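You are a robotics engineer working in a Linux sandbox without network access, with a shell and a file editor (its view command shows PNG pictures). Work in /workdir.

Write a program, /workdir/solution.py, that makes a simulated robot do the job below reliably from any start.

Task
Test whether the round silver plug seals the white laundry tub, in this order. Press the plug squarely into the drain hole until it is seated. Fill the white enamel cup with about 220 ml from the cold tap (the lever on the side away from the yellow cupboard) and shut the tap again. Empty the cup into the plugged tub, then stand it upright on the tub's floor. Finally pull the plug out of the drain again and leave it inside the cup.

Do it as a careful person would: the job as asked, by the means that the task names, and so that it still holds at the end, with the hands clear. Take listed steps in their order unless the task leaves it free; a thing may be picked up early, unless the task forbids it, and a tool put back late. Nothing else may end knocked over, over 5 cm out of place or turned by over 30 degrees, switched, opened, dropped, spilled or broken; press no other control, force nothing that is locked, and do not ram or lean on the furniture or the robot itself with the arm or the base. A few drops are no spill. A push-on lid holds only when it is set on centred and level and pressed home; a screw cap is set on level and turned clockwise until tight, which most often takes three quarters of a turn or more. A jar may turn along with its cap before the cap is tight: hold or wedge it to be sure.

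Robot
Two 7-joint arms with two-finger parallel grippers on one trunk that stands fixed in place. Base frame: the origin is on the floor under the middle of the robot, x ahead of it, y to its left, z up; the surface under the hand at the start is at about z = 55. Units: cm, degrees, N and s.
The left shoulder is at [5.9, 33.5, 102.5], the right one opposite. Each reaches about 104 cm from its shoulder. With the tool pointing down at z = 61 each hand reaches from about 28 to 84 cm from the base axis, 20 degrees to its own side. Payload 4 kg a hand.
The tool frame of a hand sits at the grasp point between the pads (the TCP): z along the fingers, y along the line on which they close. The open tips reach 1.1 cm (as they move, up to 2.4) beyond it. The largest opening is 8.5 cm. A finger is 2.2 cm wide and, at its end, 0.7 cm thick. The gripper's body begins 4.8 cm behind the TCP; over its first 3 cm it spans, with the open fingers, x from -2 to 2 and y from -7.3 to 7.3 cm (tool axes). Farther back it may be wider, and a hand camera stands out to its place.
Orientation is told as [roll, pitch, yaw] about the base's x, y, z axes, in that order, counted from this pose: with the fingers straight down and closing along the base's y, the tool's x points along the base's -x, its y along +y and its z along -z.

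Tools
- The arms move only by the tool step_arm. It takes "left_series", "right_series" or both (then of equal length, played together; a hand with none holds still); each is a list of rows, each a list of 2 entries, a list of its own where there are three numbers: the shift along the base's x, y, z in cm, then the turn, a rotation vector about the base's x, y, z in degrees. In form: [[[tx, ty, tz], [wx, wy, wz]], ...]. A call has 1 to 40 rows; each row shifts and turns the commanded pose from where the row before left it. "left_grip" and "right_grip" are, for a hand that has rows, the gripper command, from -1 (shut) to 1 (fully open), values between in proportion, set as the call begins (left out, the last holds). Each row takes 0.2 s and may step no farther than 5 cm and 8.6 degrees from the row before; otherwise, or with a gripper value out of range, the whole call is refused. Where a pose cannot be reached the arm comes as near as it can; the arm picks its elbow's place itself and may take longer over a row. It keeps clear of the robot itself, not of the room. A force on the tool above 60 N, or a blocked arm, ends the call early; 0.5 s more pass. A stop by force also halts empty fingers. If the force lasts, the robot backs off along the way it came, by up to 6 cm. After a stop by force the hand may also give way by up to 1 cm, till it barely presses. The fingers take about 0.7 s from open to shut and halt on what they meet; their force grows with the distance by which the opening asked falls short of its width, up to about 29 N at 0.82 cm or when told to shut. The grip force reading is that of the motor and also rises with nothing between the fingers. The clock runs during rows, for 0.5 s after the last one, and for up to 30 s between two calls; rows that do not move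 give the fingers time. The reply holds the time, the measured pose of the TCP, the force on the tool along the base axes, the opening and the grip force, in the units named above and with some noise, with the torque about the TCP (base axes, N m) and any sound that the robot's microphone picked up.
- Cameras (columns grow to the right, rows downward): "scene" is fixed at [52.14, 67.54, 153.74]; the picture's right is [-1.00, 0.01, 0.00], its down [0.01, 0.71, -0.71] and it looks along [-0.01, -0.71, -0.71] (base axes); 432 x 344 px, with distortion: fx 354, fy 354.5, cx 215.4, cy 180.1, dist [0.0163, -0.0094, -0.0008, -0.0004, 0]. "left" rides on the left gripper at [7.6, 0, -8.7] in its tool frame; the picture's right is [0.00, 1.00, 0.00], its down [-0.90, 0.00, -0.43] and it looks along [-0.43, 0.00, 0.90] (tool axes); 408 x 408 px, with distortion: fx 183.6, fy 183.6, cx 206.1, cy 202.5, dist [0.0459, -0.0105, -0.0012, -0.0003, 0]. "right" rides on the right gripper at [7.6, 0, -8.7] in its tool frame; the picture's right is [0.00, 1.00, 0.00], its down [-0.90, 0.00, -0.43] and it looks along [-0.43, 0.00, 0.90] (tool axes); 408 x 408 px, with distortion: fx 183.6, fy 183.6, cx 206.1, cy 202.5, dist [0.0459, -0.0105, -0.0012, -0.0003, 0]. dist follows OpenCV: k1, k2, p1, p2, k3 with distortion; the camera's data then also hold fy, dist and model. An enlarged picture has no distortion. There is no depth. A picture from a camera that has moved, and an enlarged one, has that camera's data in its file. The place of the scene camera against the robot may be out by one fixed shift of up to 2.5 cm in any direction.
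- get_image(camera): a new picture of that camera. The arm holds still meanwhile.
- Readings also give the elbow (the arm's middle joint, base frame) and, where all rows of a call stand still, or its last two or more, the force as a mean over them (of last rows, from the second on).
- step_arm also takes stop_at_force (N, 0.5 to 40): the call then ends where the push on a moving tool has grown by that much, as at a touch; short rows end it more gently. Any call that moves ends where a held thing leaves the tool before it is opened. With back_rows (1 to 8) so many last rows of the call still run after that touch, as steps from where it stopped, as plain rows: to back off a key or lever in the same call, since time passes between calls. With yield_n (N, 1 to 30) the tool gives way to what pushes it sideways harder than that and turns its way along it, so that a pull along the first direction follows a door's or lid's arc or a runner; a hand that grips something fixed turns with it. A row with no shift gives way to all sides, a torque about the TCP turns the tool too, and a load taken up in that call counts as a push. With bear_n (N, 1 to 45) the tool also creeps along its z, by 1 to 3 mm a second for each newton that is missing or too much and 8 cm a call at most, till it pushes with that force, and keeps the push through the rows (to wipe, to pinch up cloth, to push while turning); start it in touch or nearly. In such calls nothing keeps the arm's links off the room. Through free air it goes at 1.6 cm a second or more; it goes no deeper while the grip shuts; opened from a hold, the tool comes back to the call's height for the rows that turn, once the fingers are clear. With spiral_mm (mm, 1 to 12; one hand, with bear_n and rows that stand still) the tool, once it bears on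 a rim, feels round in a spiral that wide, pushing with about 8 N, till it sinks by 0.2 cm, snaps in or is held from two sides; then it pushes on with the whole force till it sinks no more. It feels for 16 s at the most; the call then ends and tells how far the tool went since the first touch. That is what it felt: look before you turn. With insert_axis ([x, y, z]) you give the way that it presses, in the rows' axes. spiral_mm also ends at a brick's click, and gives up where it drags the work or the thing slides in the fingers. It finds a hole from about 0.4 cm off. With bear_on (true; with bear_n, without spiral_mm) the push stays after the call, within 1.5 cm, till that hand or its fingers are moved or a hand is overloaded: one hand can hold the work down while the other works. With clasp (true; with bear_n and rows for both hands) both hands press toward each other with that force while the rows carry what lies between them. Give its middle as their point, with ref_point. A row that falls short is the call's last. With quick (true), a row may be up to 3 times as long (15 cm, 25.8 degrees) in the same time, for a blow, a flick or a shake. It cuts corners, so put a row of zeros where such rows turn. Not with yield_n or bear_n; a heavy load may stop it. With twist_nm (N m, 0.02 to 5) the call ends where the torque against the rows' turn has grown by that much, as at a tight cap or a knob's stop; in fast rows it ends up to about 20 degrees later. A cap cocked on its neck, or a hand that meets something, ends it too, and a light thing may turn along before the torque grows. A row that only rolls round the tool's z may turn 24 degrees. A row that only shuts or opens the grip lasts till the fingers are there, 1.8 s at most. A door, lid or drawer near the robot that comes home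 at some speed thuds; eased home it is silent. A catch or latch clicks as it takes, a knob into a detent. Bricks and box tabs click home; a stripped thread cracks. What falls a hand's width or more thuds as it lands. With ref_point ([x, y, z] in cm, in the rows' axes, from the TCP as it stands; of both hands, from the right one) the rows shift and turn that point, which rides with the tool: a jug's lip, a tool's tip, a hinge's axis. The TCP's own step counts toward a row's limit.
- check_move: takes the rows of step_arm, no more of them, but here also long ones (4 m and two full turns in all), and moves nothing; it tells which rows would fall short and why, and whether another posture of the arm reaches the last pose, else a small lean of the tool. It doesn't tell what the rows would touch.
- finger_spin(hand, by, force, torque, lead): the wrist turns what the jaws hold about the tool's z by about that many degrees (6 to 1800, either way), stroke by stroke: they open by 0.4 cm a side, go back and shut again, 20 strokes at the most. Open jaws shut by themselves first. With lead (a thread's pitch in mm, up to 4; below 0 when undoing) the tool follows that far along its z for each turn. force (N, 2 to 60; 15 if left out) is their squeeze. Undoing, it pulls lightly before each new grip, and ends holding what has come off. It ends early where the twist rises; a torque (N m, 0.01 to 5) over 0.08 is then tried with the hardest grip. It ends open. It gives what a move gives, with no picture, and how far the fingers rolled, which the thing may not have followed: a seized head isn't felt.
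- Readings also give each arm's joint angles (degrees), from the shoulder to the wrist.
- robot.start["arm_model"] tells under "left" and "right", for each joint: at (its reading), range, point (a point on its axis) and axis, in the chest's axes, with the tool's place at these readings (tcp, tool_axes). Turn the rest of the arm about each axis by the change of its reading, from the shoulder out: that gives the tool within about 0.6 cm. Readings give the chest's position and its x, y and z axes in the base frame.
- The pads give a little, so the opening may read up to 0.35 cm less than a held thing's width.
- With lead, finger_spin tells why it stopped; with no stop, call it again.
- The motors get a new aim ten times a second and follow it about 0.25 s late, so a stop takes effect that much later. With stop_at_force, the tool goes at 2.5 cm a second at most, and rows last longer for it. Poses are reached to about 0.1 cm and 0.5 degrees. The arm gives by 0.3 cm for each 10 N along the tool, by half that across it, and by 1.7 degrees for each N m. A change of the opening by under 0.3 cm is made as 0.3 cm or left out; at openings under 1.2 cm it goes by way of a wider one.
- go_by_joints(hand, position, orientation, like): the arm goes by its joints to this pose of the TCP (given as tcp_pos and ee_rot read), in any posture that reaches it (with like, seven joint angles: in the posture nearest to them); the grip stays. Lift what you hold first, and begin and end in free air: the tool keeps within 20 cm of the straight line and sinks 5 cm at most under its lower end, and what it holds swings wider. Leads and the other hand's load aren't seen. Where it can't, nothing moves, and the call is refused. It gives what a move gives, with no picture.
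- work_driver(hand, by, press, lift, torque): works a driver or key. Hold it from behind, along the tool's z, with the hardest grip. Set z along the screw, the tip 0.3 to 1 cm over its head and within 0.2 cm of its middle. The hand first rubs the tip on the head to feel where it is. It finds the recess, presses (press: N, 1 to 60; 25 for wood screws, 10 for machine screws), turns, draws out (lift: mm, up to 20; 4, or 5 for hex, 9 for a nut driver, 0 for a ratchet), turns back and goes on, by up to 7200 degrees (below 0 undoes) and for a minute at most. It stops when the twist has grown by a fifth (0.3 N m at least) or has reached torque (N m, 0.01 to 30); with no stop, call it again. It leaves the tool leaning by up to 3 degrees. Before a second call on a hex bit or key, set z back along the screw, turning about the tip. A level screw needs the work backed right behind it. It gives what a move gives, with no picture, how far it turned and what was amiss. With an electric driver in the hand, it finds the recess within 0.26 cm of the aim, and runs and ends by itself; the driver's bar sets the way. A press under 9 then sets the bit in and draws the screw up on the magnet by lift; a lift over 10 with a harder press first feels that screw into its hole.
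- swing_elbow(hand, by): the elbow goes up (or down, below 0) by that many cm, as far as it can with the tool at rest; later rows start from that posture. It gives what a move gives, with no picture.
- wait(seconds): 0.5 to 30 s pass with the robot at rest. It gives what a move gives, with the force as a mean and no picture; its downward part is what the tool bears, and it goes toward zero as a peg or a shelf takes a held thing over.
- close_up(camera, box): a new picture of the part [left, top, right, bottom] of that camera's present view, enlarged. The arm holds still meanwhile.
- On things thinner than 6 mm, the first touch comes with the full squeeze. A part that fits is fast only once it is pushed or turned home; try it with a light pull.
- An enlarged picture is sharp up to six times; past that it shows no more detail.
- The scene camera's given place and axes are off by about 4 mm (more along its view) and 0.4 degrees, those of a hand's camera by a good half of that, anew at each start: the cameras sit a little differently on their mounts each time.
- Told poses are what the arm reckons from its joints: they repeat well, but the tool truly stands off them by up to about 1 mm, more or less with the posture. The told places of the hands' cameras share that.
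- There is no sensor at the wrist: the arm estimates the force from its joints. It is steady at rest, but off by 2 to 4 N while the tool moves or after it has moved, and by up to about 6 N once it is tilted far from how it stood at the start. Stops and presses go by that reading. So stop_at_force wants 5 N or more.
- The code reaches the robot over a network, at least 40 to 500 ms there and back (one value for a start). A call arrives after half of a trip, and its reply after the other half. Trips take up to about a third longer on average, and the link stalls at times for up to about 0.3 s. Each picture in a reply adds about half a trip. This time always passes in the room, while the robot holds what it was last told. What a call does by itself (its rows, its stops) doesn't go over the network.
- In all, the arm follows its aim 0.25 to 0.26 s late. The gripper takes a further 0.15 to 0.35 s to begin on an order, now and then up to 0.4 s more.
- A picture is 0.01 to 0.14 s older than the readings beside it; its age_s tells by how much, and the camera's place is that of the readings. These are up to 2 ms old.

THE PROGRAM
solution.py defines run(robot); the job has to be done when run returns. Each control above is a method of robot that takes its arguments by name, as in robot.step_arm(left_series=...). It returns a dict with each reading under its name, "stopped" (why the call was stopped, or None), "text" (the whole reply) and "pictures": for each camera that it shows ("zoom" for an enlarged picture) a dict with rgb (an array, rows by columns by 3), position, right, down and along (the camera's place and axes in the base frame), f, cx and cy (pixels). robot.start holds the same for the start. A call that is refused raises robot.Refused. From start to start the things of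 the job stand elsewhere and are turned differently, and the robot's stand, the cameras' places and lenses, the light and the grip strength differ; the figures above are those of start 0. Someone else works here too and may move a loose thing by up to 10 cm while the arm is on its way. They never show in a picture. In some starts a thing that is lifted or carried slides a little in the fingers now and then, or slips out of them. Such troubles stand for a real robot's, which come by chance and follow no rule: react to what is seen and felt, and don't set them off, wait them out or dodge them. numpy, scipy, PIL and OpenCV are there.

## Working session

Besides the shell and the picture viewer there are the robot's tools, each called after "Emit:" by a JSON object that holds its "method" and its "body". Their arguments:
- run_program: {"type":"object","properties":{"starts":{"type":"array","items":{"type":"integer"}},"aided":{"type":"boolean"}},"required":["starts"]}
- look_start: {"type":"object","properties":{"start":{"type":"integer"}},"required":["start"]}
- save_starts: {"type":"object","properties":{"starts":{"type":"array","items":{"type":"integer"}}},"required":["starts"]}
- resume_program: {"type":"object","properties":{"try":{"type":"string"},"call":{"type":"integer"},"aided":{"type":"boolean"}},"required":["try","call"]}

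Start 0 reads:
clock: 0.0
left_tcp_pos: [42.58, 17.36, 110.96]
left_ee_rot: [0.0, 0.0, 0.1]
left_wrist_force: [0.0, 0.0, 0.0]
left_ft_torque: [0.0, 0.0, 0.0]
left_width: 8.51
left_grasp_force: 0.0
left_joint angles: [-10.1, 16.3, -45.5, 80.6, 11.6, 87.8, 145.3]
left_elbow: [17.12, 35.71, 143.0]
right_tcp_pos: [41.49, -19.93, 113.76]
right_ee_rot: [0.0, -0.2, 0.0]
right_wrist_force: [0.0, 0.0, 0.0]
right_ft_torque: [0.0, 0.0, 0.0]
right_width: 8.51
right_grasp_force: 0.1
right_joint angles: [-19.9, 14.3, -53.1, 79.0, 11.5, 92.0, 148.1]
right_elbow: [15.11, -37.1, 143.4]
chest position: [0.01, 0.01, 102.48]
chest axes: [[1.0, 0.0, 0.0], [0.0, 1.0, 0.0], [0.0, 0.0, 1.0]]
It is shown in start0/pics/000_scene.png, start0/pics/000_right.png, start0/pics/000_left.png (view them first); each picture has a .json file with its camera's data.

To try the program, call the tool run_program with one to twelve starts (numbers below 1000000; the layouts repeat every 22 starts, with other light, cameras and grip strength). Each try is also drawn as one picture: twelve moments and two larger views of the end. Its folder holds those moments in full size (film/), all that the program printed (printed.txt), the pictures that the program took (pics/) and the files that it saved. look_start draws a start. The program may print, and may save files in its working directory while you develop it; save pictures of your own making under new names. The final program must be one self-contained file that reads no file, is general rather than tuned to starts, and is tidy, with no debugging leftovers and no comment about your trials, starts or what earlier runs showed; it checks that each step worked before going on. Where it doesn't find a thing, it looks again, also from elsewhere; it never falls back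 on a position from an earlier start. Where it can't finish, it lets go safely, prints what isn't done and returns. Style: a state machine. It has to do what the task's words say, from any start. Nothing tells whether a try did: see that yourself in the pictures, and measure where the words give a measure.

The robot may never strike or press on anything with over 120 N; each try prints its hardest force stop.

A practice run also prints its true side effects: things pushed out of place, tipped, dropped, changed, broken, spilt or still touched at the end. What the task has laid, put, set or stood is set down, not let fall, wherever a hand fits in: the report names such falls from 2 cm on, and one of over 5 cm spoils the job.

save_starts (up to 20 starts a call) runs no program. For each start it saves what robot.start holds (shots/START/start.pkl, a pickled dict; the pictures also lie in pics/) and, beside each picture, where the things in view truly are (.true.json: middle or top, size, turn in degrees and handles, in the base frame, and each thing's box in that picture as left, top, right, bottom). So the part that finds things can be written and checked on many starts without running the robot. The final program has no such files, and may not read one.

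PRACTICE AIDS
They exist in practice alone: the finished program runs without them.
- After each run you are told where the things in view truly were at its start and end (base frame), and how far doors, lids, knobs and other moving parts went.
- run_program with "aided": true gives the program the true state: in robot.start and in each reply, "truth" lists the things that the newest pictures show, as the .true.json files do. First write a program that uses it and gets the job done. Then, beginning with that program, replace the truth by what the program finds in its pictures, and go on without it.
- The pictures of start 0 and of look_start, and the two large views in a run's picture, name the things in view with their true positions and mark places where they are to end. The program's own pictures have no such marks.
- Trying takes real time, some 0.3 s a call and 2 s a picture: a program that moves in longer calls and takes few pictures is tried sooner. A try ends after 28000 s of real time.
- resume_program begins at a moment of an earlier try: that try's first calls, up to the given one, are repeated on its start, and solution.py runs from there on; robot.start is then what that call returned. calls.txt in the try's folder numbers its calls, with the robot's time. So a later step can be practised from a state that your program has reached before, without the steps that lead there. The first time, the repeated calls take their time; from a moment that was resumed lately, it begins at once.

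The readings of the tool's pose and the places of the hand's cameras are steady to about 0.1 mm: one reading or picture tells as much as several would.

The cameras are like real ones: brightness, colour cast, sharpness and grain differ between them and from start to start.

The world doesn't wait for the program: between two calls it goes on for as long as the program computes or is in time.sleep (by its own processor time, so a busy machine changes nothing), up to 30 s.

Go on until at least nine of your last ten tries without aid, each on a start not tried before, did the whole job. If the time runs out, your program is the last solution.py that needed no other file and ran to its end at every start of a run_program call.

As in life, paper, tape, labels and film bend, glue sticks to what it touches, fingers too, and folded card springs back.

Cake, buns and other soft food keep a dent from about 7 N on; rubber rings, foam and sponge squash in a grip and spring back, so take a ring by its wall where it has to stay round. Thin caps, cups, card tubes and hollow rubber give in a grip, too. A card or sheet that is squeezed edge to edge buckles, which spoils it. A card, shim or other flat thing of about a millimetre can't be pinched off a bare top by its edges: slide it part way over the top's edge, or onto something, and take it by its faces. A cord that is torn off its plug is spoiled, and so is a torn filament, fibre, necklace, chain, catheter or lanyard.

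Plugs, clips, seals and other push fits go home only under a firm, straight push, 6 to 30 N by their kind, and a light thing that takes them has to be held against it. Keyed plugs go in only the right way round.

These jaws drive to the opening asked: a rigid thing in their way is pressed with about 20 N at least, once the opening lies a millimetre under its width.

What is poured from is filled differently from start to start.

```bash
cd /workdir; ls -laR . | head -50; cat start0/pics/*.json; nproc; free -g; python3 -c "import cv2, scipy, numpy; print(cv2.__version__, scipy.__version__, numpy.__version__)"
```

```text
.:
total 16
drwxr-xr-x  4 agent agent 4096 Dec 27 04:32 .
drwxr-xr-x 22 root  root  4096 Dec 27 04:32 ..
drwxr-xr-x  2 agent agent 4096 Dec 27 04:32 pics
drwxr-xr-x  3 agent agent 4096 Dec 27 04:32 start0

./pics:
total 8
drwxr-xr-x 2 agent agent 4096 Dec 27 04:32 .
drwxr-xr-x 4 agent agent 4096 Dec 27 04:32 ..

./start0:
total 12
drwxr-xr-x 3 agent agent 4096 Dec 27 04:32 .
drwxr-xr-x 4 agent agent 4096 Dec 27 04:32 ..
drwxr-xr-x 2 agent agent 4096 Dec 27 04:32 pics

./start0/pics:
total 640
drwxr-xr-x 2 agent agent   4096 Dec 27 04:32 .
drwxr-xr-x 3 agent agent   4096 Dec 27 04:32 ..
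-rw-r--r-- 1 agent agent    272 Jan  1  1970 000_left.json
-rw-r--r-- 1 agent agent 213743 Jan  1  1970 000_left.png
-rw-r--r-- 1 agent agent    274 Jan  1  1970 000_right.json
-rw-r--r-- 1 agent agent 188852 Jan  1  1970 000_right.png
-rw-r--r-- 1 agent agent    275 Jan  1  1970 000_scene.json
-rw-r--r-- 1 agent agent 221258 Jan  1  1970 000_scene.png
{"position": [35.03, 17.35, 119.67], "right": [-0.0016, 1.0, 0.003], "down": [0.9026, 0.0002, 0.4305], "along": [0.4304, 0.0034, -0.9026], "f": 183.6, "cx": 206.1, "cy": 202.5, "fy": 183.6, "dist": [0.0459, -0.0105, -0.0012, -0.0003, 0], "model": "radial", "age_s": 0.076}{"position": [33.91, -19.95, 122.52], "right": [0.0005, 1.0, 0.0037], "down": [0.9013, -0.0021, 0.4331], "along": [0.4331, 0.0031, -0.9013], "f": 183.6, "cx": 206.1, "cy": 202.5, "fy": 183.6, "dist": [0.0459, -0.0105, -0.0012, -0.0003, 0], "model": "radial", "age_s": 0.078}{"position": [52.14, 67.54, 153.74], "right": [-0.9999, 0.011, 0.0], "down": [0.0078, 0.7073, -0.7069], "along": [-0.0078, -0.7069, -0.7073], "f": 354.0, "cx": 215.4, "cy": 180.1, "fy": 354.5, "dist": [0.0163, -0.0094, -0.0008, -0.0004, 0], "model": "radial", "age_s": 0.087}2
               total        used        free      shared  buff/cache   available
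Mem:               3           0           3           0           0           3
Swap:              0           0           0
4.12.0 1.16.1 2.3.5
```

View /workdir/start0/pics/000_scene.png

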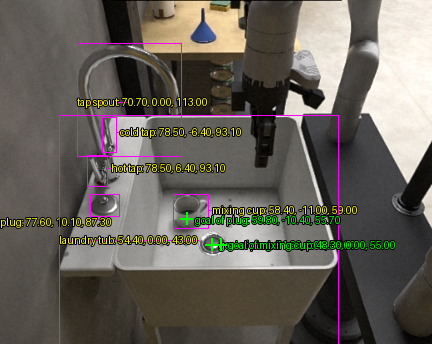

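View /workdir/start0/pics/000_right.png

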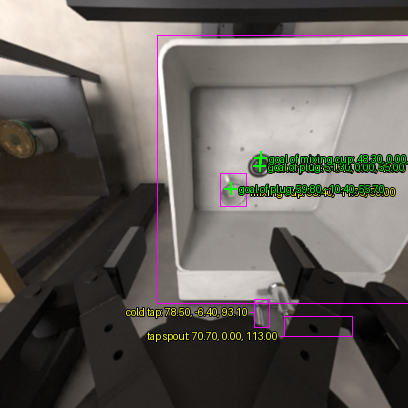

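View /workdir/start0/pics/000_left.png

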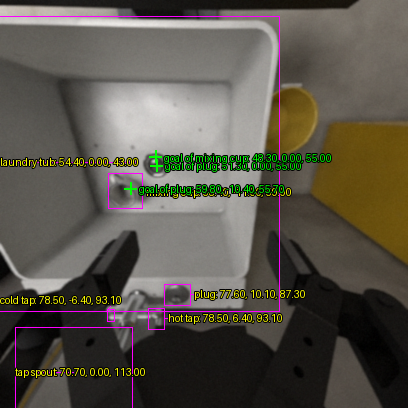

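Emit:
{"method": "save_starts", "body": {"starts": [0,1,2,3,4,5,6,7,8,9,10,11,12,13,14,15,16,17,18,19]}}

```text
shots/0: start.pkl, pics/000_scene.true.json, pics/000_right.true.json, pics/000_left.true.json
shots/1: start.pkl, pics/000_scene.true.json, pics/000_right.true.json, pics/000_left.true.json
shots/2: start.pkl, pics/000_scene.true.json, pics/000_right.true.json, pics/000_left.true.json
shots/3: start.pkl, pics/000_scene.true.json, pics/000_right.true.json, pics/000_left.true.json
shots/4: start.pkl, pics/000_scene.true.json, pics/000_right.true.json, pics/000_left.true.json
shots/5: start.pkl, pics/000_scene.true.json, pics/000_right.true.json, pics/000_left.true.json
shots/6: start.pkl, pics/000_scene.true.json, pics/000_right.true.json, pics/000_left.true.json
shots/7: start.pkl, pics/000_scene.true.json, pics/000_right.true.json, pics/000_left.true.json
shots/8: start.pkl, pics/000_scene.true.json, pics/000_right.true.json, pics/000_left.true.json
shots/9: start.pkl, pics/000_scene.true.json, pics/000_right.true.json, pics/000_left.true.json
shots/10: start.pkl, pics/000_scene.true.json, pics/000_right.true.json, pics/000_left.true.json
shots/11: start.pkl, pics/000_scene.true.json, pics/000_right.true.json, pics/000_left.true.json
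shots/12: start.pkl, pics/000_scene.true.json, pics/000_right.true.json, pics/000_left.true.json
shots/13: start.pkl, pics/000_scene.true.json, pics/000_right.true.json, pics/000_left.true.json
shots/14: start.pkl, pics/000_scene.true.json, pics/000_right.true.json, pics/000_left.true.json
shots/15: start.pkl, pics/000_scene.true.json, pics/000_right.true.json, pics/000_left.true.json
shots/16: start.pkl, pics/000_scene.true.json, pics/000_right.true.json, pics/000_left.true.json
shots/17: start.pkl, pics/000_scene.true.json, pics/000_right.true.json, pics/000_left.true.json
shots/18: start.pkl, pics/000_scene.true.json, pics/000_right.true.json, pics/000_left.true.json
shots/19: start.pkl, pics/000_scene.true.json, pics/000_right.true.json, pics/000_left.true.json
```

Emit:
{"method": "save_starts", "body": {"starts": [20,21,22,23,24,25,26,27,28,29,30,31,32,33,34,35,36,37,38,39]}}

```text
shots/20: start.pkl, pics/000_scene.true.json, pics/000_right.true.json, pics/000_left.true.json
shots/21: start.pkl, pics/000_scene.true.json, pics/000_right.true.json, pics/000_left.true.json
shots/22: start.pkl, pics/000_scene.true.json, pics/000_right.true.json, pics/000_left.true.json
shots/23: start.pkl, pics/000_scene.true.json, pics/000_right.true.json, pics/000_left.true.json
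shots/24: start.pkl, pics/000_scene.true.json, pics/000_right.true.json, pics/000_left.true.json
shots/25: start.pkl, pics/000_scene.true.json, pics/000_right.true.json, pics/000_left.true.json
shots/26: start.pkl, pics/000_scene.true.json, pics/000_right.true.json, pics/000_left.true.json
shots/27: start.pkl, pics/000_scene.true.json, pics/000_right.true.json, pics/000_left.true.json
shots/28: start.pkl, pics/000_scene.true.json, pics/000_right.true.json, pics/000_left.true.json
shots/29: start.pkl, pics/000_scene.true.json, pics/000_right.true.json, pics/000_left.true.json
shots/30: start.pkl, pics/000_scene.true.json, pics/000_right.true.json, pics/000_left.true.json
shots/31: start.pkl, pics/000_scene.true.json, pics/000_right.true.json, pics/000_left.true.json
shots/32: start.pkl, pics/000_scene.true.json, pics/000_right.true.json, pics/000_left.true.json
shots/33: start.pkl, pics/000_scene.true.json, pics/000_right.true.json, pics/000_left.true.json
shots/34: start.pkl, pics/000_scene.true.json, pics/000_right.true.json, pics/000_left.true.json
shots/35: start.pkl, pics/000_scene.true.json, pics/000_right.true.json, pics/000_left.true.json
shots/36: start.pkl, pics/000_scene.true.json, pics/000_right.true.json, pics/000_left.true.json
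shots/37: start.pkl, pics/000_scene.true.json, pics/000_right.true.json, pics/000_left.true.json
shots/38: start.pkl, pics/000_scene.true.json, pics/000_right.true.json, pics/000_left.true.json
shots/39: start.pkl, pics/000_scene.true.json, pics/000_right.true.json, pics/000_left.true.json
```

```bash
cd /workdir; ls -R shots/0; cat shots/0/pics/000_scene.true.json; echo; python3 -c "
import pickle
d=pickle.load(open('shots/0/start.pkl','rb'))
for k,v in d.items():
    if k=='pictures':
        for c,p in v.items(): print(c,{a:(b if a!='rgb' else b.shape) for a,b in p.items()})
    else: print(k,':',v)
"
```

```text
shots/0:
pics
start.pkl

shots/0/pics:
000_left.json
000_left.png
000_left.true.json
000_right.json
000_right.png
000_right.true.json
000_scene.json
000_scene.png
000_scene.true.json
{"time_s": 0.0, "things": [{"name": "plug", "centre": [77.6, 10.1, 87.3], "size": [6.8, 6.8, 2.7], "yaw": -138.0, "tilt": 0, "foot_top_z": [86.0, 88.7], "handles": [[77.6, 10.1, 88.2]], "box": [90, 194, 119, 216]}, {"name": "laundry tub plug hole", "top": [51.3, 0.0, 55.0], "size": [2.4, 2.4], "yaw": -90.0}, {"name": "mixing cup", "centre": [58.4, -11.0, 59.0], "size": [11.8, 8.6, 8.0], "yaw": -158.0, "tilt": 0, "foot_top_z": [55.0, 63.0], "handles": [[53.1, -13.1, 60.1]], "box": [173, 194, 208, 228]}, {"name": "laundry tub", "centre": [54.4, 0.0, 43.0], "size": [56.0, 61.3, 86.0], "yaw": -90.0, "tilt": 0, "foot_top_z": [0.0, 86.0], "box": [59, 115, 338, 360]}, {"name": "laundry tub inside", "top": [48.3, 0.0, 55.0], "size": [50.4, 43.4], "yaw": -90.0}, {"name": "tap spout", "centre": [70.7, 0.0, 113.0], "handles": [[59.5, 0.0, 109.3]], "moves": "turns", "axis": [0.0, 0.0, 1.0], "pivot": [78.5, 0.0, 95.0], "now": 0.0, "shut_open": [0.0, 60.0], "box": [77, 43, 181, 156]}, {"name":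 "hot tap", "centre": [78.5, 6.4, 93.1], "handles": [[78.5, 7.2, 97.5]], "moves": "turns", "axis": [0.0, -1.0, 0.0], "pivot": [78.5, 4.1, 91.0], "now": 0.0, "shut_open": [0.0, 85.0], "box": [87, 155, 107, 186]}, {"name": "cold tap", "centre": [78.5, -6.4, 93.1], "handles": [[78.5, -7.2, 97.5]], "moves": "turns", "axis": [0.0, -1.0, 0.0], "pivot": [78.5, -4.1, 91.0], "now": -0.0, "shut_open": [0.0, 85.0], "box": [102, 117, 116, 152]}]}
stopped : None
text : clock: 0.0
left_tcp_pos: [42.58, 17.36, 110.96]
left_ee_rot: [0.0, 0.0, 0.1]
left_wrist_force: [0.0, 0.0, 0.0]
left_ft_torque: [0.0, 0.0, 0.0]
left_width: 8.51
left_grasp_force: 0.0
left_joint angles: [-10.1, 16.3, -45.5, 80.6, 11.6, 87.8, 145.3]
left_elbow: [17.12, 35.71, 143.0]
right_tcp_pos: [41.49, -19.93, 113.76]
right_ee_rot: [0.0, -0.2, 0.0]
right_wrist_force: [0.0, 0.0, 0.0]
right_ft_torque: [0.0, 0.0, 0.0]
right_width: 8.51
right_grasp_force: 0.1
right_joint angles: [-19.9, 14.3, -53.1, 79.0, 11.5, 92.0, 148.1]
right_elbow: [15.11, -37.1, 143.4]
chest position: [0.01, 0.01, 102.48]
chest axes: [[1.0, 0.0, 0.0], [0.0, 1.0, 0.0], [0.0, 0.0, 1.0]]
clock : 0.0
left_tcp_pos : [42.58, 17.36, 110.96]
left_ee_rot : [0.0, 0.0, 0.1]
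left_wrist_force : [0.0, 0.0, 0.0]
left_ft_torque : [0.0, 0.0, 0.0]
left_width : 8.51
left_grasp_force : 0.0
left_joint angles : [-10.1, 16.3, -45.5, 80.6, 11.6, 87.8, 145.3]
left_elbow : [17.12, 35.71, 143.0]
right_tcp_pos : [41.49, -19.93, 113.76]
right_ee_rot : [0.0, -0.2, 0.0]
right_wrist_force : [0.0, 0.0, 0.0]
right_ft_torque : [0.0, 0.0, 0.0]
right_width : 8.51
right_grasp_force : 0.1
right_joint angles : [-19.9, 14.3, -53.1, 79.0, 11.5, 92.0, 148.1]
right_elbow : [15.11, -37.1, 143.4]
chest position : [0.01, 0.01, 102.48]
chest axes : [[1.0, 0.0, 0.0], [0.0, 1.0, 0.0], [0.0, 0.0, 1.0]]
scene {'position': array([ 52.14,  67.54, 153.74]), 'right': array([-0.9999,  0.011 ,  0.    ]), 'down': array([ 0.0078,  0.7073, -0.7069]), 'along': array([-0.0078, -0.7069, -0.7073]), 'f': 354.0, 'cx': 215.4, 'cy': 180.1, 'fy': 354.5, 'dist': array([ 0.0163, -0.0094, -0.0008, -0.0004,  0.    ]), 'model': 'radial', 'age_s': 0.087, 'rgb': (344, 432, 3)}
right {'position': array([ 33.91, -19.95, 122.52]), 'right': array([5.0e-04, 1.0e+00, 3.7e-03]), 'down': array([ 0.9013, -0.0021,  0.4331]), 'along': array([ 0.4331,  0.0031, -0.9013]), 'f': 183.6, 'cx': 206.1, 'cy': 202.5, 'fy': 183.6, 'dist': array([ 0.0459, -0.0105, -0.0012, -0.0003,  0.    ]), 'model': 'radial', 'age_s': 0.078, 'rgb': (408, 408, 3)}
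left {'position': array([ 35.03,  17.35, 119.67]), 'right': array([-0.0016,  1.    ,  0.003 ]), 'down': array([9.026e-01, 2.000e-04, 4.305e-01]), 'along': array([ 0.4304,  0.0034, -0.9026]), 'f': 183.6, 'cx': 206.1, 'cy': 202.5, 'fy': 183.6, 'dist': array([ 0.0459, -0.0105, -0.0012, -0.0003,  0.    ]), 'model': 'radial', 'age_s': 0.076, 'rgb': (408, 408, 3)}
arm_model : {'left': {'at': [-10.14, 16.34, -45.48, 80.59, 11.61, 87.84, 145.28], 'range': [[-175.0, 175.0], [-126.0, 126.0], [-175.0, 175.0], [2.0, 145.0], [-175.0, 175.0], [-117.0, 117.0], [-175.0, 175.0]], 'point': [[6.0, 33.0, -12.84], [5.91, 33.53, 0.0], [11.62, 35.2, 20.19], [17.1, 35.72, 40.5], [33.89, 23.38, 39.85], [42.59, 17.36, 39.45], [42.59, 17.35, 22.7]], 'axis': [[0.0, 0.0, -1.0], [-0.1761, 0.9844, 0.0], [0.277, 0.0496, 0.9596], [0.55, 0.8107, -0.2006], [0.8226, -0.5674, -0.0377], [0.5678, 0.8232, 0.0005], [0.0003, 0.0005, -1.0]], 'slides': [False, False, False, False, False, False, False], 'tcp': [42.59, 17.36, 8.5], 'tool_axes': [[-1.0, -0.0022, -0.0003], [-0.0022, 1.0, 0.0005], [0.0003, 0.0005, -1.0]]}, 'right': {'at': [-19.9, 14.34, -53.12, 79.03, 11.5, 92.02, 148.11], 'range': [[-175.0, 175.0], [-126.0, 126.0], [-175.0, 175.0], [2.0, 145.0], [-175.0, 175.0], [-117.0, 117.0], [-175.0, 175.0]], 'point': [[6.0, -33.0, -12.84], [5.82, -33.51, 0.0], [10.5, -35.88, 20.38], [15.07, -37.12, 40.89], [32.41, -25.59, 41.82], [41.39, -19.98, 42.22], [41.43, -19.95, 25.48]], 'axis': [[0.0, 0.0, 1.0], [0.3404, 0.9403, 0.0], [-0.2329, 0.0843, -0.9688], [-0.5245, 0.8281, 0.1982], [-0.8483, -0.5281, -0.0384], [-0.5285, 0.849, -0.001], [-0.0031, -0.0008, 1.0]], 'slides': [False, False, False, False, False, False, False], 'tcp': [41.48, -19.94, 11.27], 'tool_axes': [[-1.0, -0.0002, -0.0031], [-0.0002, 1.0, 0.0008],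 [0.0031, 0.0008, -1.0]]}}
```

```bash
cd /workdir; cat > tab.py <<'E'
import json,pickle,glob
for s in range(40):
    T={}
    for c in ['scene','left','right']:
        for t in json.load(open(f'shots/{s}/pics/000_{c}.true.json'))['things']:
            T.setdefault(t['name'],t)
    d=pickle.load(open(f'shots/{s}/start.pkl','rb'))
    def g(n,k): 
        return T.get(n,{}).get(k)
    print(s,'plug',g('plug','centre'),g('plug','size'),g('plug','yaw'),'| hole',g('laundry tub plug hole','top'),g('laundry tub plug hole','size'),'| cup',g('mixing cup','centre'),g('mixing cup','size'),g('mixing cup','yaw'),'| tub',g('laundry tub','centre'),g('laundry tub','size'),g('laundry tub','yaw'))
    print('     spout',g('tap spout','handles'),g('tap spout','pivot'),g('tap spout','now'),'cold',g('cold tap','handles'),g('cold tap','pivot'),g('cold tap','axis'),'scene',d['scene']['position'], d['left_tcp_pos'], d['right_tcp_pos'], [n for n in T if n not in ('plug','laundry tub plug hole','mixing cup','laundry tub','tap spout','cold tap','hot tap','laundry tub inside')])
E
python3 tab.py
```

```text
0 plug [77.6, 10.1, 87.3] [6.8, 6.8, 2.7] -138.0 | hole [51.3, 0.0, 55.0] [2.4, 2.4] | cup [58.4, -11.0, 59.0] [11.8, 8.6, 8.0] -158.0 | tub [54.4, 0.0, 43.0] [56.0, 61.3, 86.0] -90.0Traceback (most recent call last):
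  File "/workdir/tab.py", line 11, in <module>
    print('     spout',g('tap spout','handles'),g('tap spout','pivot'),g('tap spout','now'),'cold',g('cold tap','handles'),g('cold tap','pivot'),g('cold tap','axis'),'scene',d['scene']['position'], d['left_tcp_pos'], d['right_tcp_pos'], [n for n in T if n not in ('plug','laundry tub plug hole','mixing cup','laundry tub','tap spout','cold tap','hot tap','laundry tub inside')])
                                                                                                                                                                              ~^^^^^^^^^
KeyError: 'scene'
```

```bash
cd /workdir; mkdir -p v; cat > mont.py <<'E'
import pickle,numpy as np,cv2,sys
def mont(ims,cols):
    h=max(i.shape[0] for i in ims); w=max(i.shape[1] for i in ims)
    rows=(len(ims)+cols-1)//cols
    M=np.zeros((rows*h,cols*w,3),np.uint8)
    for k,i in enumerate(ims):
        M[k//cols*h:k//cols*h+i.shape[0],k%cols*w:k%cols*w+i.shape[1]]=i
    return M
if __name__=='__main__':
    for c in ['scene','left','right']:
        ims=[]
        for s in range(12):
            d=pickle.load(open(f'shots/{s}/start.pkl','rb'))
            im=np.ascontiguousarray(d[c]['rgb'][:,:,::-1]); cv2.putText(im,str(s),(5,20),0,0.7,(0,255,0),2); ims.append(im)
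        cv2.imwrite(f'v/m_{c}.png',mont(ims,4))
E
python3 mont.py
```

```text
Traceback (most recent call last):
  File "/workdir/mont.py", line 14, in <module>
    im=np.ascontiguousarray(d[c]['rgb'][:,:,::-1]); cv2.putText(im,str(s),(5,20),0,0.7,(0,255,0),2); ims.append(im)
                            ~^^^
KeyError: 'scene'
```

```bash
cd /workdir; sed -i "s/d\['scene'\]/d['pictures']['scene']/" tab.py; sed -i "s/d\[c\]/d['pictures'][c]/" mont.py; python3 tab.py; python3 mont.py
```

```text
0 plug [77.6, 10.1, 87.3] [6.8, 6.8, 2.7] -138.0 | hole [51.3, 0.0, 55.0] [2.4, 2.4] | cup [58.4, -11.0, 59.0] [11.8, 8.6, 8.0] -158.0 | tub [54.4, 0.0, 43.0] [56.0, 61.3, 86.0] -90.0
     spout [[59.5, 0.0, 109.3]] [78.5, 0.0, 95.0] 0.0 cold [[78.5, -7.2, 97.5]] [78.5, -4.1, 91.0] [0.0, -1.0, 0.0] scene [ 52.14  67.54 153.74] [42.58, 17.36, 110.96] [41.49, -19.93, 113.76] []
1 plug [69.1, 25.5, 87.3] [6.8, 6.8, 2.7] -122.0 | hole [64.6, -6.2, 55.0] [2.4, 2.4] | cup [76.8, -11.7, 59.0] [11.8, 8.6, 8.0] 117.0 | tub [66.8, -3.9, 43.0] [56.0, 61.3, 86.0] -45.0
     spout None None None cold None None None scene [103.23 -37.6  165.07] [32.47, 55.62, 111.0] [40.04, -22.67, 115.15] []
2 plug [70.1, 35.1, 87.3] [6.8, 6.8, 2.7] -165.0 | hole [64.6, 0.9, 55.0] [2.4, 2.4] | cup [63.5, 9.5, 59.0] [11.8, 8.6, 8.0] 30.0 | tub [66.8, 3.1, 43.0] [56.0, 61.3, 86.0] -45.0
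     spout None None None cold None None None scene [ 90.35 -41.79 164.64] [28.54, 59.14, 118.51] [35.58, -12.25, 118.16] []
3 plug [80.2, 12.9, 87.3] [6.8, 6.8, 2.7] -152.0 | hole [56.3, -5.0, 55.0] [2.4, 2.4] | cup [68.0, -5.5, 59.0] [11.8, 8.6, 8.0] -77.0 | tub [59.5, -5.0, 43.0] [56.0, 61.3, 86.0] -90.0
     spout [[64.5, -5.0, 109.3]] [83.5, -5.0, 95.0] 0.0 cold None None None scene [ 14.81 -46.12 161.18] [34.92, 14.05, 119.81] [34.38, -15.18, 116.66] []
4 plug [70.7, 23.3, 87.3] [6.8, 6.8, 2.7] 75.0 | hole [64.6, -6.2, 55.0] [2.4, 2.4] | cup [74.1, -14.2, 59.0] [11.8, 8.6, 8.0] -84.0 | tub [66.8, -3.9, 43.0] [56.0, 61.3, 86.0] -45.0
     spout [[70.4, -0.4, 109.3]] [83.8, 13.1, 95.0] 0.0 cold None None None scene [107.09 -63.77 191.73] [32.61, 55.56, 115.6] [42.82, -16.8, 113.38] []
5 plug [80.4, 16.3, 87.3] [6.8, 6.8, 2.7] 75.0 | hole [51.3, 0.0, 55.0] [2.4, 2.4] | cup [33.4, -17.9, 59.0] [11.8, 8.6, 8.0] 81.0 | tub [54.4, 0.0, 43.0] [56.0, 61.3, 86.0] -90.0
     spout [[59.5, 0.0, 109.3]] [78.5, 0.0, 95.0] 0.0 cold None None None scene [ 62.06 -50.17 165.07] [33.91, 54.15, 113.26] [32.58, -18.78, 118.85] []
6 plug [78.0, 19.0, 87.3] [6.8, 6.8, 2.7] 169.0 | hole [64.6, -6.2, 55.0] [2.4, 2.4] | cup [49.5, -14.1, 59.0] [11.8, 8.6, 8.0] 145.0 | tub [66.8, -3.9, 43.0] [56.0, 61.3, 86.0] -45.0
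     spout None None None cold None None None scene [ 97.02 -86.14 178.98] [33.34, 54.78, 119.35] [34.38, -15.25, 116.77] []
7 plug [80.5, 26.3, 87.3] [6.8, 6.8, 2.7] 21.0 | hole [68.1, -2.6, 55.0] [2.4, 2.4] | cup [71.1, -23.9, 59.0] [11.8, 8.6, 8.0] -162.0 | tub [70.3, -0.4, 43.0] [56.0, 61.3, 86.0] -45.0
     spout None None None cold None None None scene [ 76.74 -56.25 161.4 ] [33.16, 55.1, 119.31] [42.42, -17.71, 115.15] []
8 plug [73.5, 22.8, 87.3] [6.8, 6.8, 2.7] -33.0 | hole [64.6, -6.2, 55.0] [2.4, 2.4] | cup [64.6, -16.8, 59.0] [11.8, 8.6, 8.0] 39.0 | tub [66.8, -3.9, 43.0] [56.0, 61.3, 86.0] -45.0
     spout None None None cold None None None scene [109.06 -25.24 167.26] [33.44, 54.75, 120.09] [38.97, -24.4, 117.25] []
9 plug [72.4, 20.1, 87.3] [6.8, 6.8, 2.7] 125.0 | hole [64.6, -6.2, 55.0] [2.4, 2.4] | cup [73.3, -5.0, 59.0] [11.8, 8.6, 8.0] -93.0 | tub [66.8, -3.9, 43.0] [56.0, 61.3, 86.0] -45.0
     spout [[70.4, -0.4, 109.3]] [83.8, 13.1, 95.0] 0.0 cold None None None scene [ 61.82 -51.17 172.74] [31.87, 56.49, 118.94] [43.5, -14.77, 111.0] []
10 plug [78.0, 21.0, 87.3] [6.8, 6.8, 2.7] -47.0 | hole [71.6, -6.2, 55.0] [2.4, 2.4] | cup [66.3, -28.2, 59.0] [11.8, 8.6, 8.0] 74.0 | tub [73.9, -3.9, 43.0] [56.0, 61.3, 86.0] -45.0
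     spout None None None cold None None None scene [105.57 -37.05 171.11] [34.47, 53.32, 120.41] [37.23, -26.98, 113.38] []
11 plug [65.9, 27.6, 87.3] [6.8, 6.8, 2.7] 175.0 | hole [64.6, -6.2, 55.0] [2.4, 2.4] | cup [53.4, -21.5, 59.0] [11.8, 8.6, 8.0] -47.0 | tub [66.8, -3.9, 43.0] [56.0, 61.3, 86.0] -45.0
     spout None None None cold None None None scene [ 86.48 -59.99 159.89] [33.74, 54.36, 117.1] [40.29, -22.19, 114.43] []
12 plug [77.4, 21.8, 87.3] [6.8, 6.8, 2.7] 128.0 | hole [64.6, -6.2, 55.0] [2.4, 2.4] | cup [51.9, -19.2, 59.0] [11.8, 8.6, 8.0] 22.0 | tub [66.8, -3.9, 43.0] [56.0, 61.3, 86.0] -45.0
     spout None None None cold None None None scene [ 65.59 -69.45 157.1 ] [33.7, 54.37, 116.43] [41.95, -18.99, 115.41] []
13 plug [87.1, 6.9, 87.3] [6.8, 6.8, 2.7] 130.0 | hole [61.3, 0.0, 55.0] [2.4, 2.4] | cup [63.2, -9.9, 59.0] [11.8, 8.6, 8.0] -77.0 | tub [64.4, 0.0, 43.0] [56.0, 61.3, 86.0] -90.0
     spout None None None cold None None None scene [ 70.09  54.47 164.71] [35.41, 12.66, 120.1] [35.33, -12.86, 115.09] []
14 plug [69.5, 30.5, 87.3] [6.8, 6.8, 2.7] -50.0 | hole [64.6, -6.2, 55.0] [2.4, 2.4] | cup [57.7, -13.3, 59.0] [11.8, 8.6, 8.0] -47.0 | tub [66.8, -3.9, 43.0] [56.0, 61.3, 86.0] -45.0
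     spout None None None cold None None None scene [ 66.43 -63.09 159.75] [32.4, 55.8, 111.0] [34.33, -15.39, 120.14] []
15 plug [72.5, 23.4, 87.3] [6.8, 6.8, 2.7] -53.0 | hole [64.6, -6.2, 55.0] [2.4, 2.4] | cup [70.6, -26.9, 59.0] [11.8, 8.6, 8.0] -62.0 | tub [66.8, -3.9, 43.0] [56.0, 61.3, 86.0] -45.0
     spout None None None cold None None None scene [ 70.34 -58.41 163.41] [34.11, 53.75, 120.46] [41.86, -19.08, 115.13] []
16 plug [77.0, 14.4, 87.3] [6.8, 6.8, 2.7] -135.0 | hole [64.6, -6.2, 55.0] [2.4, 2.4] | cup [69.4, -26.7, 59.0] [11.8, 8.6, 8.0] 82.0 | tub [66.8, -3.9, 43.0] [56.0, 61.3, 86.0] -45.0
     spout None None None cold None None None scene [ 54.91 -56.16 170.88] [34.37, 53.21, 110.97] [33.31, -17.48, 122.37] []
17 plug [72.1, 20.4, 87.3] [6.8, 6.8, 2.7] 103.0 | hole [64.6, -6.2, 55.0] [2.4, 2.4] | cup [81.1, -9.3, 59.0] [11.8, 8.6, 8.0] 56.0 | tub [66.8, -3.9, 43.0] [56.0, 61.3, 86.0] -45.0
     spout None None None cold None None None scene [ 12.87 -84.25 184.11] [32.59, 55.67, 118.83] [40.93, -20.96, 116.5] []
18 plug [85.7, 11.9, 87.3] [6.8, 6.8, 2.7] -111.0 | hole [61.3, 0.0, 55.0] [2.4, 2.4] | cup [45.4, 4.7, 59.0] [11.8, 8.6, 8.0] -121.0 | tub [64.4, 0.0, 43.0] [56.0, 61.3, 86.0] -90.0
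     spout None None None cold None None None scene [ 34.53 -55.09 160.55] [39.46, 23.57, 117.22] [35.84, -11.25, 118.88] []
19 plug [72.7, 23.1, 87.3] [6.8, 6.8, 2.7] -40.0 | hole [64.6, -6.2, 55.0] [2.4, 2.4] | cup [65.2, -22.6, 59.0] [11.8, 8.6, 8.0] -22.0 | tub [66.8, -3.9, 43.0] [56.0, 61.3, 86.0] -45.0
     spout [[70.4, -0.4, 109.3]] [83.8, 13.1, 95.0] 0.0 cold None None None scene [ 82.56 -60.94 160.13] [35.37, 12.51, 120.45] [30.95, -21.38, 123.04] []
20 plug [84.9, 2.3, 87.3] [6.8, 6.8, 2.7] -66.0 | hole [56.3, -5.0, 55.0] [2.4, 2.4] | cup [52.4, -16.2, 59.0] [11.8, 8.6, 8.0] 146.0 | tub [59.5, -5.0, 43.0] [56.0, 61.3, 86.0] -90.0
     spout [[64.5, -5.0, 109.3]] [83.5, -5.0, 95.0] 0.0 cold None None None scene [ 67.01  52.12 163.42] [35.8, 11.36, 117.92] [39.82, -22.96, 117.19] []
21 plug [37.6, 65.5, 87.3] [6.8, 6.8, 2.7] -99.0 | hole [55.0, 41.3, 55.0] [2.4, 2.4] | cup [46.9, 38.6, 59.0] [11.8, 8.6, 8.0] -76.0 | tub [55.0, 44.4, 43.0] [56.0, 61.3, 86.0] 0.0
     spout [[55.0, 49.5, 109.3]] [55.0, 68.5, 95.0] 0.0 cold None None None scene [ 53.94 -27.09 159.64] [34.43, 42.06, 120.63] [37.43, 3.72, 111.04] []
22 plug [77.6, 10.1, 87.3] [6.8, 6.8, 2.7] -138.0 | hole [51.3, 0.0, 55.0] [2.4, 2.4] | cup [58.4, -10.9, 59.0] [11.8, 8.6, 8.0] -158.0 | tub [54.4, 0.0, 43.0] [56.0, 61.3, 86.0] -90.0
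     spout [[59.5, 0.0, 109.3]] [78.5, 0.0, 95.0] 0.0 cold None None None scene [ 63.78 -64.48 155.93] [41.53, 19.74, 110.98] [34.28, -15.57, 117.0] []
23 plug [69.1, 25.5, 87.3] [6.8, 6.8, 2.7] -122.0 | hole [64.6, -6.2, 55.0] [2.4, 2.4] | cup [76.8, -11.7, 59.0] [11.8, 8.6, 8.0] 117.0 | tub [66.8, -3.9, 43.0] [56.0, 61.3, 86.0] -45.0
     spout None None None cold None None None scene [ 59.14 -57.18 167.87] [32.75, 55.58, 116.7] [40.76, -21.33, 113.78] []
24 plug [70.1, 35.1, 87.3] [6.8, 6.8, 2.7] -165.0 | hole [64.6, 0.9, 55.0] [2.4, 2.4] | cup [63.5, 9.5, 59.0] [11.8, 8.6, 8.0] 30.0 | tub [66.8, 3.1, 43.0] [56.0, 61.3, 86.0] -45.0
     spout [[70.4, 6.7, 109.3]] [83.8, 20.2, 95.0] 0.0 cold None None None scene [ 76.75 -57.56 154.74] [40.56, 21.62, 115.33] [45.17, -8.45, 110.95] []
25 plug [80.2, 12.9, 87.3] [6.8, 6.8, 2.7] -152.0 | hole [56.3, -5.0, 55.0] [2.4, 2.4] | cup [68.0, -5.6, 59.0] [11.8, 8.6, 8.0] -77.0 | tub [59.4, -5.0, 43.0] [56.0, 61.3, 86.0] -90.0
     spout [[64.5, -5.0, 109.3]] [83.5, -5.0, 95.0] 0.0 cold None None None scene [ 26.06 -71.93 145.6 ] [42.58, 17.25, 113.59] [32.74, -18.5, 119.36] []
26 plug [70.7, 23.3, 87.3] [6.8, 6.8, 2.7] 75.0 | hole [64.6, -6.2, 55.0] [2.4, 2.4] | cup [74.1, -14.2, 59.0] [11.8, 8.6, 8.0] -84.0 | tub [66.8, -3.9, 43.0] [56.0, 61.3, 86.0] -45.0
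     spout None None None cold None None None scene [ 10.83 -90.57 175.41] [32.59, 55.51, 110.97] [41.0, -20.75, 116.05] []
27 plug [80.4, 16.3, 87.3] [6.8, 6.8, 2.7] 75.0 | hole [51.3, 0.0, 55.0] [2.4, 2.4] | cup [33.3, -17.9, 59.0] [11.8, 8.6, 8.0] 81.0 | tub [54.4, 0.0, 43.0] [56.0, 61.3, 86.0] -90.0
     spout [[59.5, 0.0, 109.3]] [78.5, 0.0, 95.0] 0.0 cold None None None scene [ 58.66 -46.29 168.9 ] [33.53, 54.33, 111.03] [32.33, -19.24, 123.1] []
28 plug [78.0, 19.0, 87.3] [6.8, 6.8, 2.7] 169.0 | hole [64.6, -6.2, 55.0] [2.4, 2.4] | cup [49.5, -14.1, 59.0] [11.8, 8.6, 8.0] 145.0 | tub [66.8, -3.9, 43.0] [56.0, 61.3, 86.0] -45.0
     spout None None None cold None None None scene [ 79.56 -48.96 170.29] [33.28, 54.88, 120.94] [39.95, -22.79, 110.95] []
29 plug [80.5, 26.3, 87.3] [6.8, 6.8, 2.7] 21.0 | hole [68.1, -2.6, 55.0] [2.4, 2.4] | cup [71.1, -23.9, 59.0] [11.8, 8.6, 8.0] -162.0 | tub [70.3, -0.4, 43.0] [56.0, 61.3, 86.0] -45.0
     spout None None None cold None None None scene [ 70.75 -59.82 161.21] [33.22, 55.06, 118.95] [40.76, -21.34, 117.07] []
30 plug [73.5, 22.8, 87.3] [6.8, 6.8, 2.7] -33.0 | hole [64.6, -6.2, 55.0] [2.4, 2.4] | cup [64.6, -16.8, 59.0] [11.8, 8.6, 8.0] 39.0 | tub [66.8, -3.9, 43.0] [56.0, 61.3, 86.0] -45.0
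     spout None None None cold None None None scene [104.12 -26.62 170.08] [33.26, 54.8, 115.69] [33.4, -17.31, 119.1] []
31 plug [72.4, 20.1, 87.3] [6.8, 6.8, 2.7] 125.0 | hole [64.6, -6.2, 55.0] [2.4, 2.4] | cup [73.3, -5.0, 59.0] [11.8, 8.6, 8.0] -93.0 | tub [66.8, -3.9, 43.0] [56.0, 61.3, 86.0] -45.0
     spout None None None cold None None None scene [ 99.21 -35.06 169.65] [31.78, 56.53, 113.86] [33.63, -16.86, 117.89] []
32 plug [78.0, 21.0, 87.3] [6.8, 6.8, 2.7] -47.0 | hole [71.6, -6.2, 55.0] [2.4, 2.4] | cup [66.3, -28.2, 59.0] [11.8, 8.6, 8.0] 74.0 | tub [73.9, -3.9, 43.0] [56.0, 61.3, 86.0] -45.0
     spout None None None cold None None None scene [ 88.72 -63.15 161.  ] [34.41, 53.34, 120.32] [39.94, -22.81, 117.94] []
33 plug [65.9, 27.6, 87.3] [6.8, 6.8, 2.7] 175.0 | hole [64.6, -6.2, 55.0] [2.4, 2.4] | cup [53.4, -21.5, 59.0] [11.8, 8.6, 8.0] -47.0 | tub [66.8, -3.9, 43.0] [56.0, 61.3, 86.0] -45.0
     spout [[70.4, -0.4, 109.3]] [83.8, 13.1, 95.0] 0.0 cold None None None scene [104.42 -58.9  147.89] [33.46, 54.53, 111.06] [42.19, -18.22, 113.78] []
34 plug [77.4, 21.8, 87.3] [6.8, 6.8, 2.7] 128.0 | hole [64.6, -6.2, 55.0] [2.4, 2.4] | cup [51.9, -19.2, 59.0] [11.8, 8.6, 8.0] 22.0 | tub [66.8, -3.9, 43.0] [56.0, 61.3, 86.0] -45.0
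     spout None None None cold None None None scene [ 77.94 -72.06 149.59] [33.82, 54.22, 117.49] [41.24, -20.26, 113.66] []
35 plug [87.1, 6.9, 87.3] [6.8, 6.8, 2.7] 130.0 | hole [61.3, 0.0, 55.0] [2.4, 2.4] | cup [63.2, -9.9, 59.0] [11.8, 8.6, 8.0] -77.0 | tub [64.4, 0.0, 43.0] [56.0, 61.3, 86.0] -90.0
     spout [[69.5, 0.0, 109.3]] [88.5, 0.0, 95.0] 0.0 cold None None None scene [ 72.72  67.05 153.28] [41.61, 19.53, 111.02] [41.47, -20.06, 115.95] []
36 plug [69.5, 30.5, 87.3] [6.8, 6.8, 2.7] -50.0 | hole [64.6, -6.2, 55.0] [2.4, 2.4] | cup [57.7, -13.3, 59.0] [11.8, 8.6, 8.0] -47.0 | tub [66.8, -3.9, 43.0] [56.0, 61.3, 86.0] -45.0
     spout None None None cold None None None scene [ 92.95 -52.81 159.2 ] [32.51, 55.76, 119.24] [40.51, -21.7, 115.13] []
37 plug [72.5, 23.4, 87.3] [6.8, 6.8, 2.7] -53.0 | hole [64.6, -6.2, 55.0] [2.4, 2.4] | cup [70.6, -26.9, 59.0] [11.8, 8.6, 8.0] -62.0 | tub [66.8, -3.9, 43.0] [56.0, 61.3, 86.0] -45.0
     spout None None None cold None None None scene [ 80.15 -56.03 162.98] [34.2, 53.74, 118.69] [41.0, -20.87, 115.68] []
38 plug [77.0, 14.4, 87.3] [6.8, 6.8, 2.7] -135.0 | hole [64.6, -6.2, 55.0] [2.4, 2.4] | cup [69.4, -26.7, 59.0] [11.8, 8.6, 8.0] 82.0 | tub [66.8, -3.9, 43.0] [56.0, 61.3, 86.0] -45.0
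     spout None None None cold None None None scene [ 90.32 -46.84 168.7 ] [34.52, 53.12, 111.06] [37.23, -27.07, 114.3] []
39 plug [72.1, 20.4, 87.3] [6.8, 6.8, 2.7] 103.0 | hole [64.6, -6.2, 55.0] [2.4, 2.4] | cup [81.1, -9.3, 59.0] [11.8, 8.6, 8.0] 56.0 | tub [66.8, -3.9, 43.0] [56.0, 61.3, 86.0] -45.0
     spout None None None cold None None None scene [ 99.68 -60.83 198.37] [32.4, 55.77, 113.6] [40.4, -21.94, 117.57] []
```

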